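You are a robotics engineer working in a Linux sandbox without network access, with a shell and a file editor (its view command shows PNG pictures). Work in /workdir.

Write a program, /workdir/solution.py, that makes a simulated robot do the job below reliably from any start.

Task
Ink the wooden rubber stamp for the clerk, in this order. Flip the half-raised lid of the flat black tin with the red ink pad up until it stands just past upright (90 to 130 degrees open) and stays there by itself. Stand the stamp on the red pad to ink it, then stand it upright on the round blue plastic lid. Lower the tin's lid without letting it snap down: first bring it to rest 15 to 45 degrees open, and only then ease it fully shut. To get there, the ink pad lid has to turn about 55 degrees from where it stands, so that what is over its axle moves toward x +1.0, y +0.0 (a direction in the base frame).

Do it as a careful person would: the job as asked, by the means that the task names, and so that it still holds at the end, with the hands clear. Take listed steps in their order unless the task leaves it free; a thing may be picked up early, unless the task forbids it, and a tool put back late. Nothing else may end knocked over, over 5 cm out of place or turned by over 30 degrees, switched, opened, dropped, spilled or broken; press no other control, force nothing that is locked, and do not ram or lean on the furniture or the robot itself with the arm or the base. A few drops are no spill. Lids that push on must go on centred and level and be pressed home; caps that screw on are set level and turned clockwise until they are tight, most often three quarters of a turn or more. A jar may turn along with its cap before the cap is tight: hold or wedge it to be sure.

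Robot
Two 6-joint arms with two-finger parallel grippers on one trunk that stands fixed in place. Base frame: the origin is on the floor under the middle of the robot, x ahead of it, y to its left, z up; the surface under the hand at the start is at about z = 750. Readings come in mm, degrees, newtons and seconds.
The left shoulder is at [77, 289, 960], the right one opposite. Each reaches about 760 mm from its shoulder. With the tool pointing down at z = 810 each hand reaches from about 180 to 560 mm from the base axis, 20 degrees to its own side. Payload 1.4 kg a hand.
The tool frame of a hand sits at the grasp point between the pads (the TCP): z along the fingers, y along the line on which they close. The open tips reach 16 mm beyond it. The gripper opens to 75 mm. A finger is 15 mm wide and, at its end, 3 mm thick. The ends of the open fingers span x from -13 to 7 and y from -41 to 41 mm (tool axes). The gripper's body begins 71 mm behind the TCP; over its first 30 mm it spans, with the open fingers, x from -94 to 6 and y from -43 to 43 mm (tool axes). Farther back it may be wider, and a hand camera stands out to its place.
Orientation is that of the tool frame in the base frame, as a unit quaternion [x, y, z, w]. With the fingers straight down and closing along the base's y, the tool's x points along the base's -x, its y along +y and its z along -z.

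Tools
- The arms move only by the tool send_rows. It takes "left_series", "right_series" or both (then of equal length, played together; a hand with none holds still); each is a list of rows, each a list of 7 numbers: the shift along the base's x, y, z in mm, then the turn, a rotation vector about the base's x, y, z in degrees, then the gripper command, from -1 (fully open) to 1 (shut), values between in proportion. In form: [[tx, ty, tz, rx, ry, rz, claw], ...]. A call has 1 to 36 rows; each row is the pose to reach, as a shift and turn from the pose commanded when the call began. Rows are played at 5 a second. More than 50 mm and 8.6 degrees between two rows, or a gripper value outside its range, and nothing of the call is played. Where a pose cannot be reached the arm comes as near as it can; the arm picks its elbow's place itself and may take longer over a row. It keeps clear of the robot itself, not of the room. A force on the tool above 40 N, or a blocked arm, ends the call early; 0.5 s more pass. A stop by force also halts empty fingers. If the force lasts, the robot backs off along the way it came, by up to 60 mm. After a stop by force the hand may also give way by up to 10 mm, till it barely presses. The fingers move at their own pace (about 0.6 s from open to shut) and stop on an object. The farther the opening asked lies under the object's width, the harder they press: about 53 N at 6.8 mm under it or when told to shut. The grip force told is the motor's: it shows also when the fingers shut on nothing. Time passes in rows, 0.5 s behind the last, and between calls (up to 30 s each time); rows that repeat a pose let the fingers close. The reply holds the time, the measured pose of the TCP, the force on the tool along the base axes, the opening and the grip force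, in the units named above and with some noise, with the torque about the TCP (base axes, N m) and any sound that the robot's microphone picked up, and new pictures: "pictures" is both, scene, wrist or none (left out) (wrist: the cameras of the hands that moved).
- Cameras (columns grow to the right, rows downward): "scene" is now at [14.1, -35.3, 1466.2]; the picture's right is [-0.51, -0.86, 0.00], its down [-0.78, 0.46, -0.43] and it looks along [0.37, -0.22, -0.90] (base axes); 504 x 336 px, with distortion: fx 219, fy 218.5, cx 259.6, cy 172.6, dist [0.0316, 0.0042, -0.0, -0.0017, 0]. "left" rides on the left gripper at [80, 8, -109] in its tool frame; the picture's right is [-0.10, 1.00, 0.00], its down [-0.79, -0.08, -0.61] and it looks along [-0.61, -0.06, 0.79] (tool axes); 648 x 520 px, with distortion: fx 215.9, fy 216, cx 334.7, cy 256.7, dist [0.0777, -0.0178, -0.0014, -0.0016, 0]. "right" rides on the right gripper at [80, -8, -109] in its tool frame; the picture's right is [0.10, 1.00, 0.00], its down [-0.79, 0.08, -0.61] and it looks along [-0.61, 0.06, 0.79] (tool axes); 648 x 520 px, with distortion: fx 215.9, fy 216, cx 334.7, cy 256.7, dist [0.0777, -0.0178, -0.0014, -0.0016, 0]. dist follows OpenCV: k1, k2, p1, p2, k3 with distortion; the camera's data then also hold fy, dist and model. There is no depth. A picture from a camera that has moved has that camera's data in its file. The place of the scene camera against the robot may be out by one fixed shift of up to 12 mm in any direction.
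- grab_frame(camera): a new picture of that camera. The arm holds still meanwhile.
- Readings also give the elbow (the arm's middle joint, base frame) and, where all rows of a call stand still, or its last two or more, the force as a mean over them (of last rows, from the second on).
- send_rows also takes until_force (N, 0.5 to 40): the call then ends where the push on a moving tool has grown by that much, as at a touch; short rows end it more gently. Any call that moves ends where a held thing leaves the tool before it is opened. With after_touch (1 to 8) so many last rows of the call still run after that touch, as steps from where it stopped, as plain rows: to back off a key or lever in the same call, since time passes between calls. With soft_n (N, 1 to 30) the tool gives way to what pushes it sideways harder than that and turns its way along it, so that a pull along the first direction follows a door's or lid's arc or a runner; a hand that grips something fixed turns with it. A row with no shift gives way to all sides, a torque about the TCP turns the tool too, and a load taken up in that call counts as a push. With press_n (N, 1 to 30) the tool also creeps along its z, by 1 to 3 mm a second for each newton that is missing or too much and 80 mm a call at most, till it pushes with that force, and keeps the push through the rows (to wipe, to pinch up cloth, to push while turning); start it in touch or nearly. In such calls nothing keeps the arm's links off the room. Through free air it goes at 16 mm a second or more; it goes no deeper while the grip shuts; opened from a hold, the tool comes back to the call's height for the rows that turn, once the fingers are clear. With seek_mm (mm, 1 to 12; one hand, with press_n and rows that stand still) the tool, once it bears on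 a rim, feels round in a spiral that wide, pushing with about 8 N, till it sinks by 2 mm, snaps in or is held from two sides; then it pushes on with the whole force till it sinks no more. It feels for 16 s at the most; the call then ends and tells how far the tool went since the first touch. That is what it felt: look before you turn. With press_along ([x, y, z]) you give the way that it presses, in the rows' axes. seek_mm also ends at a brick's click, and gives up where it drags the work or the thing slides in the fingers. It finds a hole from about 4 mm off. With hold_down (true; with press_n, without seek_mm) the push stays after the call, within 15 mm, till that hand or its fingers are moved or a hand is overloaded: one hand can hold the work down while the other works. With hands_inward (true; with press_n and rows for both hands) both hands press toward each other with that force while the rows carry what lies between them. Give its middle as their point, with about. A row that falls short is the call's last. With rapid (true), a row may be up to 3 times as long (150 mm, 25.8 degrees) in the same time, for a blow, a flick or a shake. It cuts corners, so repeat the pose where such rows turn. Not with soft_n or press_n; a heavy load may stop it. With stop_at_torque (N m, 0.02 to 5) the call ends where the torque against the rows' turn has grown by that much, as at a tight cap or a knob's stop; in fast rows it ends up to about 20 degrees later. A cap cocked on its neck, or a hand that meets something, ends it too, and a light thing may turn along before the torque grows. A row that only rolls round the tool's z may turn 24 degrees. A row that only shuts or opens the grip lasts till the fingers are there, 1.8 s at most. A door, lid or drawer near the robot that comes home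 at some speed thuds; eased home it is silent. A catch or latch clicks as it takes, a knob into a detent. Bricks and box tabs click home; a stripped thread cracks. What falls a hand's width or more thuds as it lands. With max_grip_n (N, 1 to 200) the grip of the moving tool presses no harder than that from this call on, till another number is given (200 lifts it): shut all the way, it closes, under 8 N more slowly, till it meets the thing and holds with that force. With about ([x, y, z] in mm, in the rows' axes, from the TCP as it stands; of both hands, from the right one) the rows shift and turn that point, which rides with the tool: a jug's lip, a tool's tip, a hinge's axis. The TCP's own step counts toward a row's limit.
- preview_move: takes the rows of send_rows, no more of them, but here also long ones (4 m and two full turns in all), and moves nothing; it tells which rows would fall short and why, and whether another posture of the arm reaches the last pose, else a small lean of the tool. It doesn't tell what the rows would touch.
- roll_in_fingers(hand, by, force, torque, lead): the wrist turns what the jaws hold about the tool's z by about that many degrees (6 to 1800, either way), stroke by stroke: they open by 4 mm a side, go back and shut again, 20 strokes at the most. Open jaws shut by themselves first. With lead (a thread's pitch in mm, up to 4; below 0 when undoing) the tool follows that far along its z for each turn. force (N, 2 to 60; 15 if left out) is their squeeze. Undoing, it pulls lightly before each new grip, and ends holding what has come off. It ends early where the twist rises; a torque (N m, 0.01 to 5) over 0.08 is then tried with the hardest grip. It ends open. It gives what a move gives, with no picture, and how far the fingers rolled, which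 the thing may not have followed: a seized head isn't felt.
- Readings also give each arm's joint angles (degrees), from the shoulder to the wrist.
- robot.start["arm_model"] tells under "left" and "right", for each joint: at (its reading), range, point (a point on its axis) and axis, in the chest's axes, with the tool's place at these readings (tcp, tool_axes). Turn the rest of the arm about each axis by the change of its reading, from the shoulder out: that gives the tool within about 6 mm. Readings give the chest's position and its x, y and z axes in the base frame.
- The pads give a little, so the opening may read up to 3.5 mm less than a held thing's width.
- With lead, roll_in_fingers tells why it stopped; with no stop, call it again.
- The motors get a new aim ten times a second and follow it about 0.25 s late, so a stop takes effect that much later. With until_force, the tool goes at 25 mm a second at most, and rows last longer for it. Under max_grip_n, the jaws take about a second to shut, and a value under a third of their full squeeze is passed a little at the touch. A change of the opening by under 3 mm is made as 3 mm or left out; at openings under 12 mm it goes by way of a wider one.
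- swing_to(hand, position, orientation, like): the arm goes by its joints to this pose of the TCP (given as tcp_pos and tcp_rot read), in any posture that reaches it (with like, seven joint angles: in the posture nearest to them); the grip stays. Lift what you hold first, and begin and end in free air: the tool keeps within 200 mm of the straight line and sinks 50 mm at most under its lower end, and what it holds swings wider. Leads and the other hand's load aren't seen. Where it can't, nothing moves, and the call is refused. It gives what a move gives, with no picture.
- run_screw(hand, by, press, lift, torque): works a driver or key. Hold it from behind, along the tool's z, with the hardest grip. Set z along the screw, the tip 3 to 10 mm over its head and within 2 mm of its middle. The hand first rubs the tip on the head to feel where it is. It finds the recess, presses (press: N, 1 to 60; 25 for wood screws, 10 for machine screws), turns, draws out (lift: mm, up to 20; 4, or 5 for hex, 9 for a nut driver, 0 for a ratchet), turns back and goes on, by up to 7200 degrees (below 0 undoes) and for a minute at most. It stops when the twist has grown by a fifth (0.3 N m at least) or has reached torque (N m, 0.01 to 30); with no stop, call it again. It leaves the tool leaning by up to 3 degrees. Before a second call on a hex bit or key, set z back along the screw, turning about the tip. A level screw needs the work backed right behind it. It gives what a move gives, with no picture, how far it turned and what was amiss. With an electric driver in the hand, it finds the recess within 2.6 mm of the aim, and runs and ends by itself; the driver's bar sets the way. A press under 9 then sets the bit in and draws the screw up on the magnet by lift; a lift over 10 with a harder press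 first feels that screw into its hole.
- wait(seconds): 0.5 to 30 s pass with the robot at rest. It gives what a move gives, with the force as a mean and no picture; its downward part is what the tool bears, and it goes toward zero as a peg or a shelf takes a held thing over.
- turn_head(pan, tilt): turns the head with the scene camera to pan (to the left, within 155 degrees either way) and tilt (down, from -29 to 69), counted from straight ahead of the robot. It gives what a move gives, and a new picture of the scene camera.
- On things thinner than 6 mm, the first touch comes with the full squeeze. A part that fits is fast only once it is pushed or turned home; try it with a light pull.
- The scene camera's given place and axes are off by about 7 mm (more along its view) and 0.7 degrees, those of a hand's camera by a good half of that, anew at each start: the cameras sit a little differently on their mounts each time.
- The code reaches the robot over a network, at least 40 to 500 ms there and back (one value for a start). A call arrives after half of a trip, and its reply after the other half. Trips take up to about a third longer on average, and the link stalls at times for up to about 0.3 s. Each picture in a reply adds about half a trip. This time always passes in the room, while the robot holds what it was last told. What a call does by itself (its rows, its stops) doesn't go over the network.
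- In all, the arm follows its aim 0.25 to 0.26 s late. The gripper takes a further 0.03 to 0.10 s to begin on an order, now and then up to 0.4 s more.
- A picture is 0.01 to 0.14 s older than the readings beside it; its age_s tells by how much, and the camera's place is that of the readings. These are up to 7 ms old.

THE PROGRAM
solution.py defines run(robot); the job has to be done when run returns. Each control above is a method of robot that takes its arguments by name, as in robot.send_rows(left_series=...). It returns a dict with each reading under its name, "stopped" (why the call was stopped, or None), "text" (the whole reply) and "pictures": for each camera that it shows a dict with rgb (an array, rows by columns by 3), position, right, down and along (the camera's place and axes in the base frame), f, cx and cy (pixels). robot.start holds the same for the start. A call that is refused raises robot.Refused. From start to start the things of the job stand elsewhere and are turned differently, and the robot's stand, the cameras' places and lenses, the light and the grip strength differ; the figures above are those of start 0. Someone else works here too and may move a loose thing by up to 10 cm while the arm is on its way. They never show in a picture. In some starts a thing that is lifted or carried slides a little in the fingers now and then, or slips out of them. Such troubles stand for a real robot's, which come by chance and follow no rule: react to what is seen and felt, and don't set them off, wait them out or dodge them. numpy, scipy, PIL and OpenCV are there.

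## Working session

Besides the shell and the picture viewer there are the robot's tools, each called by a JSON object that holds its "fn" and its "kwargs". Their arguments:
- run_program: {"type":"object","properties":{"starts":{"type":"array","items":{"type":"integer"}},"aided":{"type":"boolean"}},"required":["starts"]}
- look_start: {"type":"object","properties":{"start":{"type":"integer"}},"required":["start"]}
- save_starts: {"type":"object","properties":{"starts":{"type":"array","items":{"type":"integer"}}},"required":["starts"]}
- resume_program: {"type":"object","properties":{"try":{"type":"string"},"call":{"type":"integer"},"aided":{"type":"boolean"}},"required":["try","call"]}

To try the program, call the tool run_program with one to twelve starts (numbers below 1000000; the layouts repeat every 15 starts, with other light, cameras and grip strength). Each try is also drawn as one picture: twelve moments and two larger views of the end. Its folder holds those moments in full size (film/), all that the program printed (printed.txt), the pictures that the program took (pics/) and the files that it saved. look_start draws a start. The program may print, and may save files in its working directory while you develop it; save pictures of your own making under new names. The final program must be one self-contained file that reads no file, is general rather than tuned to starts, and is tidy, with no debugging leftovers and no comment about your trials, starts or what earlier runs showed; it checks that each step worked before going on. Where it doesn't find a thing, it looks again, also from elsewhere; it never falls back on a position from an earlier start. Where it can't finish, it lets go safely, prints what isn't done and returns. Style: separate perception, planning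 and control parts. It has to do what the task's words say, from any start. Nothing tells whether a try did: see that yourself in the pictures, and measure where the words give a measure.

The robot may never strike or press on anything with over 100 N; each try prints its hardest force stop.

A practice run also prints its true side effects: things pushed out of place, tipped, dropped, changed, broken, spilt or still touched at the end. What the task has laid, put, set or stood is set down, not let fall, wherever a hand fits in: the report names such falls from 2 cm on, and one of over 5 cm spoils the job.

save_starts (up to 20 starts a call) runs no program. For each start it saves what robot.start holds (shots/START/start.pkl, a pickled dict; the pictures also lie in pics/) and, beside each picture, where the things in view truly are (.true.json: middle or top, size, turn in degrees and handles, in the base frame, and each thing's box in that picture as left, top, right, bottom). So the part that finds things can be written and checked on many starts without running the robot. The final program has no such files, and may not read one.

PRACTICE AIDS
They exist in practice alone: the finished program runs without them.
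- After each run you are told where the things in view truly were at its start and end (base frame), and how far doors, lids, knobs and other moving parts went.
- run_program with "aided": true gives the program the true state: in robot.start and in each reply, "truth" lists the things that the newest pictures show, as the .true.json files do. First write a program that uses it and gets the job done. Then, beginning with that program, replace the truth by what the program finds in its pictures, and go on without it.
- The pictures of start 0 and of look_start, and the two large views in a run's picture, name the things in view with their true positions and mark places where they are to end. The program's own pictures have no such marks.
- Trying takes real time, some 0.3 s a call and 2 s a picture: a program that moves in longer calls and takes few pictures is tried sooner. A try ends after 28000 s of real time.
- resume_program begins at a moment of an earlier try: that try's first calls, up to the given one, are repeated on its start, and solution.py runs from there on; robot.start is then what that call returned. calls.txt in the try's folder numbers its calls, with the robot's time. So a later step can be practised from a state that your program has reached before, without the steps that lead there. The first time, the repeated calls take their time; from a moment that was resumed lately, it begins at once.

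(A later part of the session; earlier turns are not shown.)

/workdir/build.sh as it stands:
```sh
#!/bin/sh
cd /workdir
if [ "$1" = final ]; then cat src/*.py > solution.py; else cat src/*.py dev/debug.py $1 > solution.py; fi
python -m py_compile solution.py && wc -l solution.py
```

View /workdir/view/mid_pad.png

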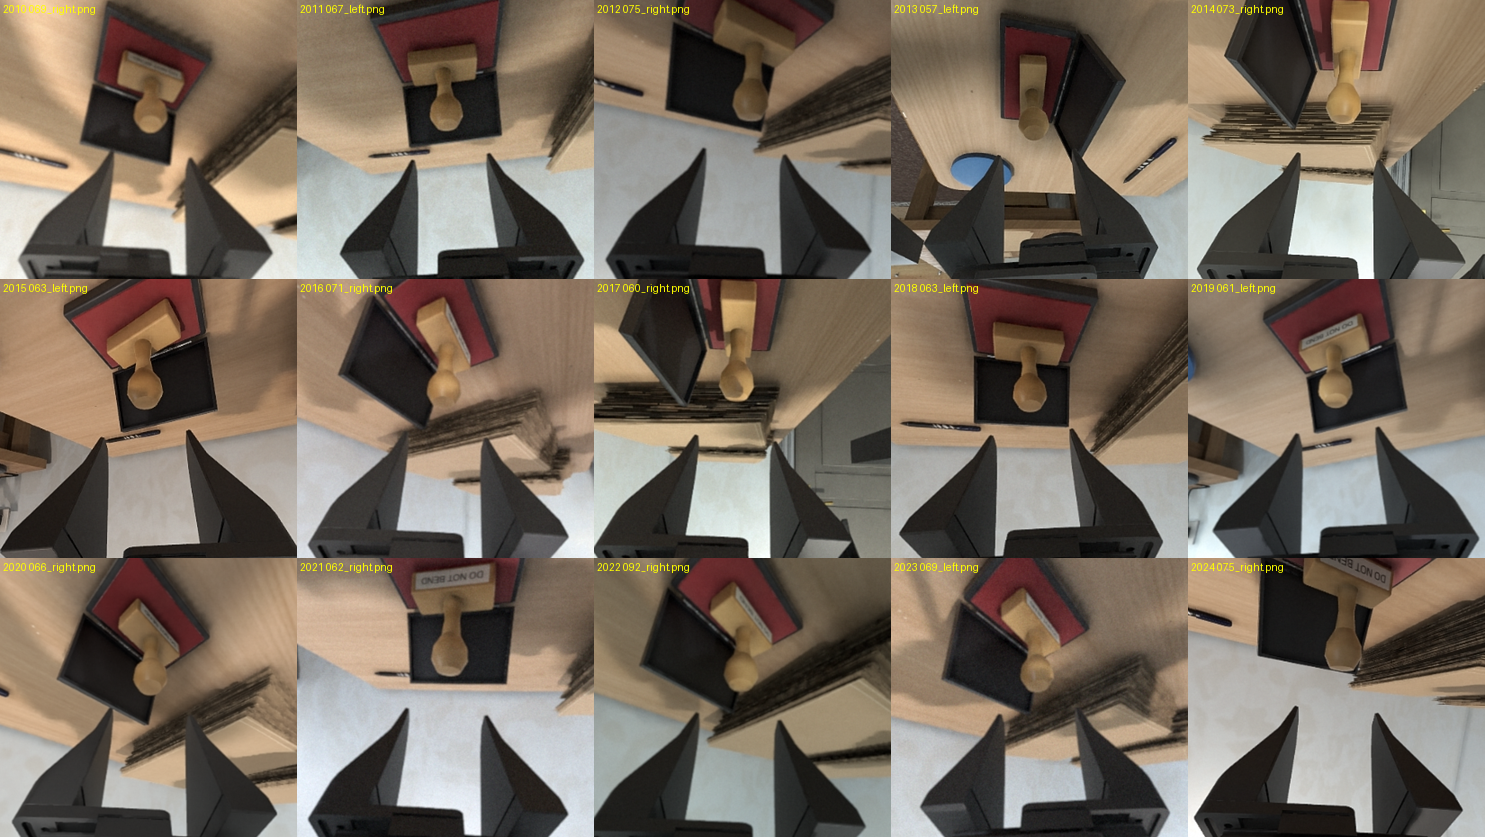

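View /workdir/view/mid_part.png

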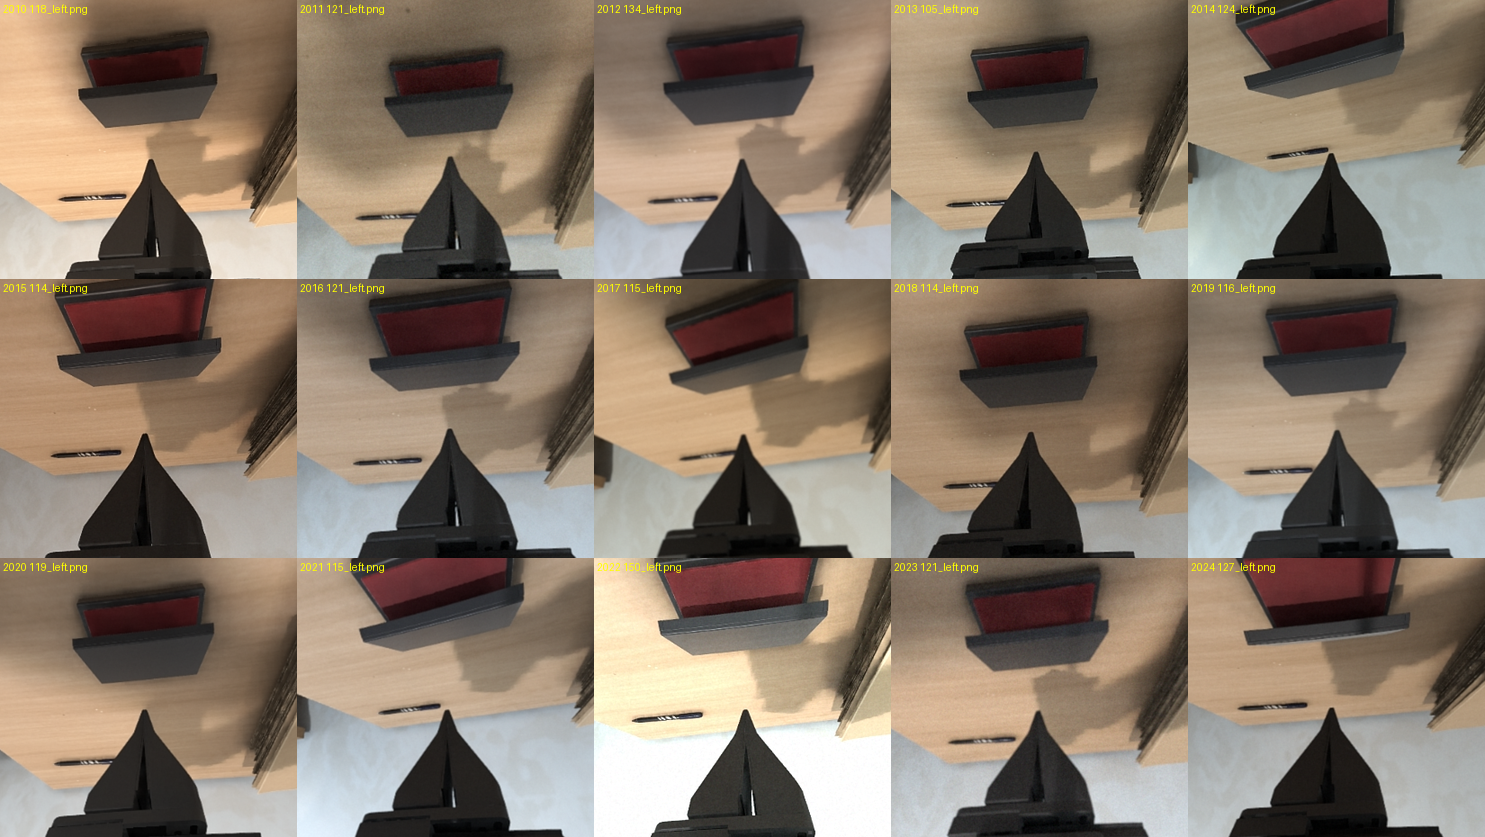

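```bash
cd /workdir; cmp solution.py dev/final_candidate_3.py && printf 'def run(robot):\n    robot.wait(seconds=2)\n' > solution.py
```

```text
(no output)
```

{"fn": "resume_program", "kwargs": {"try": "041_start2024", "call": 101}}

```text
start 2024: the program ran to its end; ended at 199 s after 1 calls; force stops 0; side effects: none; picture: runs/042_start2024/film.png
truly, at the start (base frame, mm): ink pad lid middle [541.0, 150.0, 796.0], turned to 54.9 degrees (shut 0.0, open 180.0); rubber stamp middle [673.0, 4.0, 789.0], turned -83.0 degrees; ink pad middle [520.0, 150.0, 757.0], turned -90.0 degrees; tub lid middle [450.0, -50.0, 755.0], turned -90.0 degrees; stiff large envelope middle [622.0, 400.0, 820.0], turned -82.0 degrees; stiff large envelope middle [620.0, 404.0, 819.0], turned -82.0 degrees; stiff large envelope middle [624.0, 400.0, 821.0], turned -82.0 degrees; stiff large envelope middle [621.0, 406.0, 823.0], turned -82.0 degrees; stiff large envelope middle [621.0, 402.0, 817.0], turned -82.0 degrees; stiff large envelope middle [623.0, 405.0, 824.0], turned -82.0 degrees; stiff large envelope middle [621.0, 402.0, 816.0], turned -82.0 degrees; large envelope middle [623.0, 407.0, 826.0], its own corners [[455.0, 484.0, 826.0], [489.0, 278.0, 826.0], [791.0, 329.0, 826.0], [756.0, 535.0, 826.0]], 100% lying open; stiff large envelope middle [621.0, 406.0, 815.0], turned -82.0 degrees; stiff large envelope middle [621.0, 406.0, 813.0], turned -82.0 degrees; large envelope middle [629.0, 405.0, 827.0], its own corners [[461.0, 483.0, 829.0], [496.0, 277.0, 827.0], [797.0, 327.0, 829.0], [763.0, 533.0, 826.0]], 100% lying open; stiff large envelope middle [617.0, 413.0, 809.0], turned -82.0 degrees
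truly, at the end (base frame, mm): ink pad lid middle [532.0, 150.0, 789.0], turned to 36.2 degrees (shut 0.0, open 180.0); rubber stamp middle [448.0, -52.0, 800.0], turned -108.0 degrees; ink pad middle [521.0, 150.0, 757.0], turned -90.0 degrees; tub lid middle [450.0, -50.0, 755.0], turned -90.0 degrees; desk drawer middle [531.0, 67.0, 613.0], slid to 21.0 (shut 0.0, open 320.0); stiff large envelope middle [622.0, 400.0, 820.0], turned -82.0 degrees; stiff large envelope middle [624.0, 400.0, 821.0], turned -82.0 degrees; stiff large envelope middle [621.0, 402.0, 817.0], turned -82.0 degrees; stiff large envelope middle [621.0, 402.0, 816.0], turned -82.0 degrees; stiff large envelope middle [620.0, 404.0, 819.0], turned -82.0 degrees; stiff large envelope middle [623.0, 405.0, 824.0], turned -82.0 degrees; stiff large envelope middle [621.0, 406.0, 823.0], turned -82.0 degrees; large envelope middle [623.0, 407.0, 826.0], its own corners [[455.0, 484.0, 826.0], [489.0, 278.0, 826.0], [791.0, 329.0, 826.0], [756.0, 535.0, 826.0]], 100% lying open; stiff large envelope middle [621.0, 406.0, 813.0], turned -82.0 degrees; large envelope middle [629.0, 405.0, 827.0], its own corners [[461.0, 483.0, 829.0], [496.0, 277.0, 827.0], [797.0, 327.0, 829.0], [763.0, 533.0, 826.0]], 100% lying open; stiff large envelope middle [621.0, 406.0, 815.0], turned -82.0 degrees
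truly, parts that move: ink pad lid turns from 0 (shut) to 180 (open) degrees: 54.9 at the start, 36.2 to 106.7 on the way, 36.2 at the end; desk drawer slides from 0 (shut) to 320 (open) mm: 21 at the start, 21 to 21 on the way, 21 at the end
```

{"fn": "resume_program", "kwargs": {"try": "041_start2020", "call": 94}}

```text
start 2020: the program ran to its end; ended at 206 s after 1 calls; force stops 0; side effects: none; picture: runs/043_start2020/film.png
truly, at the start (base frame, mm): ink pad lid middle [441.0, 100.0, 796.0], turned to 54.9 degrees (shut 0.0, open 180.0); rubber stamp middle [553.0, -89.0, 789.0], turned -113.0 degrees; ink pad middle [420.0, 100.0, 757.0], turned -90.0 degrees; tub lid middle [350.0, -100.0, 755.0], turned -90.0 degrees; stiff large envelope middle [522.0, 350.0, 820.0], turned -82.0 degrees; stiff large envelope middle [524.0, 350.0, 821.0], turned -82.0 degrees; stiff large envelope middle [523.0, 355.0, 824.0], turned -82.0 degrees; large envelope middle [523.0, 357.0, 826.0], its own corners [[355.0, 434.0, 826.0], [389.0, 228.0, 826.0], [691.0, 279.0, 826.0], [656.0, 485.0, 826.0]], 100% lying open; stiff large envelope middle [521.0, 356.0, 823.0], turned -82.0 degrees; stiff large envelope middle [520.0, 354.0, 819.0], turned -82.0 degrees; stiff large envelope middle [521.0, 352.0, 817.0], turned -82.0 degrees; stiff large envelope middle [521.0, 352.0, 816.0], turned -82.0 degrees; large envelope middle [529.0, 355.0, 827.0], its own corners [[361.0, 433.0, 829.0], [396.0, 227.0, 827.0], [697.0, 277.0, 829.0], [663.0, 483.0, 826.0]], 100% lying open; stiff large envelope middle [521.0, 356.0, 815.0], turned -82.0 degrees; stiff large envelope middle [521.0, 356.0, 813.0], turned -82.0 degrees; stiff large envelope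 middle [517.0, 363.0, 809.0], turned -82.0 degrees
truly, at the end (base frame, mm): ink pad lid middle [429.0, 100.0, 786.0], turned to 29.9 degrees (shut 0.0, open 180.0); rubber stamp middle [346.0, -97.0, 800.0], turned -128.0 degrees; ink pad middle [421.0, 100.0, 757.0], turned -90.0 degrees; tub lid middle [350.0, -100.0, 755.0], turned -90.0 degrees; desk drawer middle [431.0, 17.0, 613.0], slid to 21.0 (shut 0.0, open 320.0); stiff large envelope middle [522.0, 350.0, 820.0], turned -82.0 degrees; stiff large envelope middle [524.0, 350.0, 821.0], turned -82.0 degrees; stiff large envelope middle [521.0, 352.0, 817.0], turned -82.0 degrees; stiff large envelope middle [521.0, 352.0, 816.0], turned -82.0 degrees; stiff large envelope middle [520.0, 354.0, 819.0], turned -82.0 degrees; stiff large envelope middle [523.0, 355.0, 824.0], turned -82.0 degrees; stiff large envelope middle [521.0, 356.0, 823.0], turned -82.0 degrees; large envelope middle [523.0, 357.0, 826.0], its own corners [[355.0, 434.0, 826.0], [389.0, 228.0, 826.0], [691.0, 279.0, 826.0], [656.0, 485.0, 826.0]], 100% lying open; large envelope middle [529.0, 355.0, 827.0], its own corners [[361.0, 433.0, 829.0], [396.0, 227.0, 827.0], [697.0, 277.0, 829.0], [663.0, 483.0, 826.0]], 100% lying open; stiff large envelope middle [521.0, 356.0, 813.0], turned -82.0 degrees; stiff large envelope middle [521.0, 356.0, 815.0], turned -82.0 degrees
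truly, parts that move: ink pad lid turns from 0 (shut) to 180 (open) degrees: 54.9 at the start, 29.9 to 105.6 on the way, 29.9 at the end; desk drawer slides from 0 (shut) to 320 (open) mm: 21 at the start, 21 to 21 on the way, 21 at the end
```

{"fn": "resume_program", "kwargs": {"try": "041_start2022", "call": 121}}

```text
start 2022: the program ran to its end; ended at 244 s after 1 calls; force stops 0; side effects: none; picture: runs/044_start2022/film.png
truly, at the start (base frame, mm): ink pad lid middle [491.0, 50.0, 796.0], turned to 54.9 degrees (shut 0.0, open 180.0); rubber stamp middle [564.0, -101.0, 789.0], turned -119.0 degrees; ink pad middle [470.0, 50.0, 757.0], turned -90.0 degrees; tub lid middle [400.0, -150.0, 755.0], turned -90.0 degrees; large envelope middle [573.0, 307.0, 826.0], its own corners [[405.0, 384.0, 826.0], [439.0, 178.0, 826.0], [741.0, 229.0, 826.0], [706.0, 435.0, 826.0]], 100% lying open; stiff large envelope middle [572.0, 300.0, 820.0], turned -82.0 degrees; stiff large envelope middle [573.0, 305.0, 824.0], turned -82.0 degrees; stiff large envelope middle [571.0, 306.0, 823.0], turned -82.0 degrees; stiff large envelope middle [574.0, 300.0, 821.0], turned -82.0 degrees; stiff large envelope middle [570.0, 304.0, 819.0], turned -82.0 degrees; stiff large envelope middle [571.0, 302.0, 817.0], turned -82.0 degrees; stiff large envelope middle [571.0, 302.0, 816.0], turned -82.0 degrees; stiff large envelope middle [571.0, 306.0, 815.0], turned -82.0 degrees; large envelope middle [579.0, 305.0, 827.0], its own corners [[411.0, 383.0, 829.0], [446.0, 177.0, 827.0], [747.0, 227.0, 829.0], [713.0, 433.0, 826.0]], 100% lying open; stiff large envelope middle [571.0, 306.0, 813.0], turned -82.0 degrees; stiff large envelope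 middle [567.0, 313.0, 809.0], turned -82.0 degrees
truly, at the end (base frame, mm): ink pad lid middle [514.0, 94.0, 786.0], turned to 29.2 degrees (shut 0.0, open 180.0); rubber stamp middle [401.0, -151.0, 800.0], turned -128.0 degrees; ink pad middle [507.0, 95.0, 757.0], turned -95.0 degrees; tub lid middle [400.0, -150.0, 755.0], turned -90.0 degrees; stiff large envelope middle [574.0, 300.0, 821.0], turned -82.0 degrees; stiff large envelope middle [572.0, 300.0, 820.0], turned -82.0 degrees; stiff large envelope middle [571.0, 302.0, 816.0], turned -82.0 degrees; stiff large envelope middle [570.0, 304.0, 819.0], turned -82.0 degrees; stiff large envelope middle [573.0, 305.0, 824.0], turned -82.0 degrees; stiff large envelope middle [571.0, 306.0, 823.0], turned -82.0 degrees; large envelope middle [573.0, 307.0, 826.0], its own corners [[405.0, 384.0, 826.0], [439.0, 178.0, 826.0], [741.0, 229.0, 826.0], [706.0, 435.0, 826.0]], 100% lying open; large envelope middle [579.0, 305.0, 827.0], its own corners [[411.0, 383.0, 829.0], [446.0, 177.0, 827.0], [747.0, 227.0, 829.0], [713.0, 433.0, 826.0]], 100% lying open; stiff large envelope middle [571.0, 306.0, 813.0], turned -82.0 degrees; stiff large envelope middle [564.0, 310.0, 797.0], turned -84.0 degrees; stiff large envelope middle [567.0, 313.0, 809.0], turned -82.0 degrees; stiff large envelope middle [563.0, 310.0, 796.0], turned -84.0 degrees
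truly, parts that move: ink pad lid turns from 0 (shut) to 180 (open) degrees: 54.9 at the start, 29.2 to 104.9 on the way, 29.2 at the end; desk drawer slides from 0 (shut) to 320 (open) mm: 21 at the start, 21 to 21 on the way, 21 at the end
```

```bash
cd /workdir; ./build.sh final; cmp solution.py dev/final_candidate_3.py && cmp solution.py runs/041_start2024/solution.py && echo restored; grep -n "open(\|truth\|pickle\|import " solution.py
```

```text
1675 solution.py
restored
11:import copy
12:from collections import namedtuple
14:import cv2
15:import numpy as np
16:from scipy.spatial import ConvexHull
17:from scipy.spatial.transform import Rotation
```

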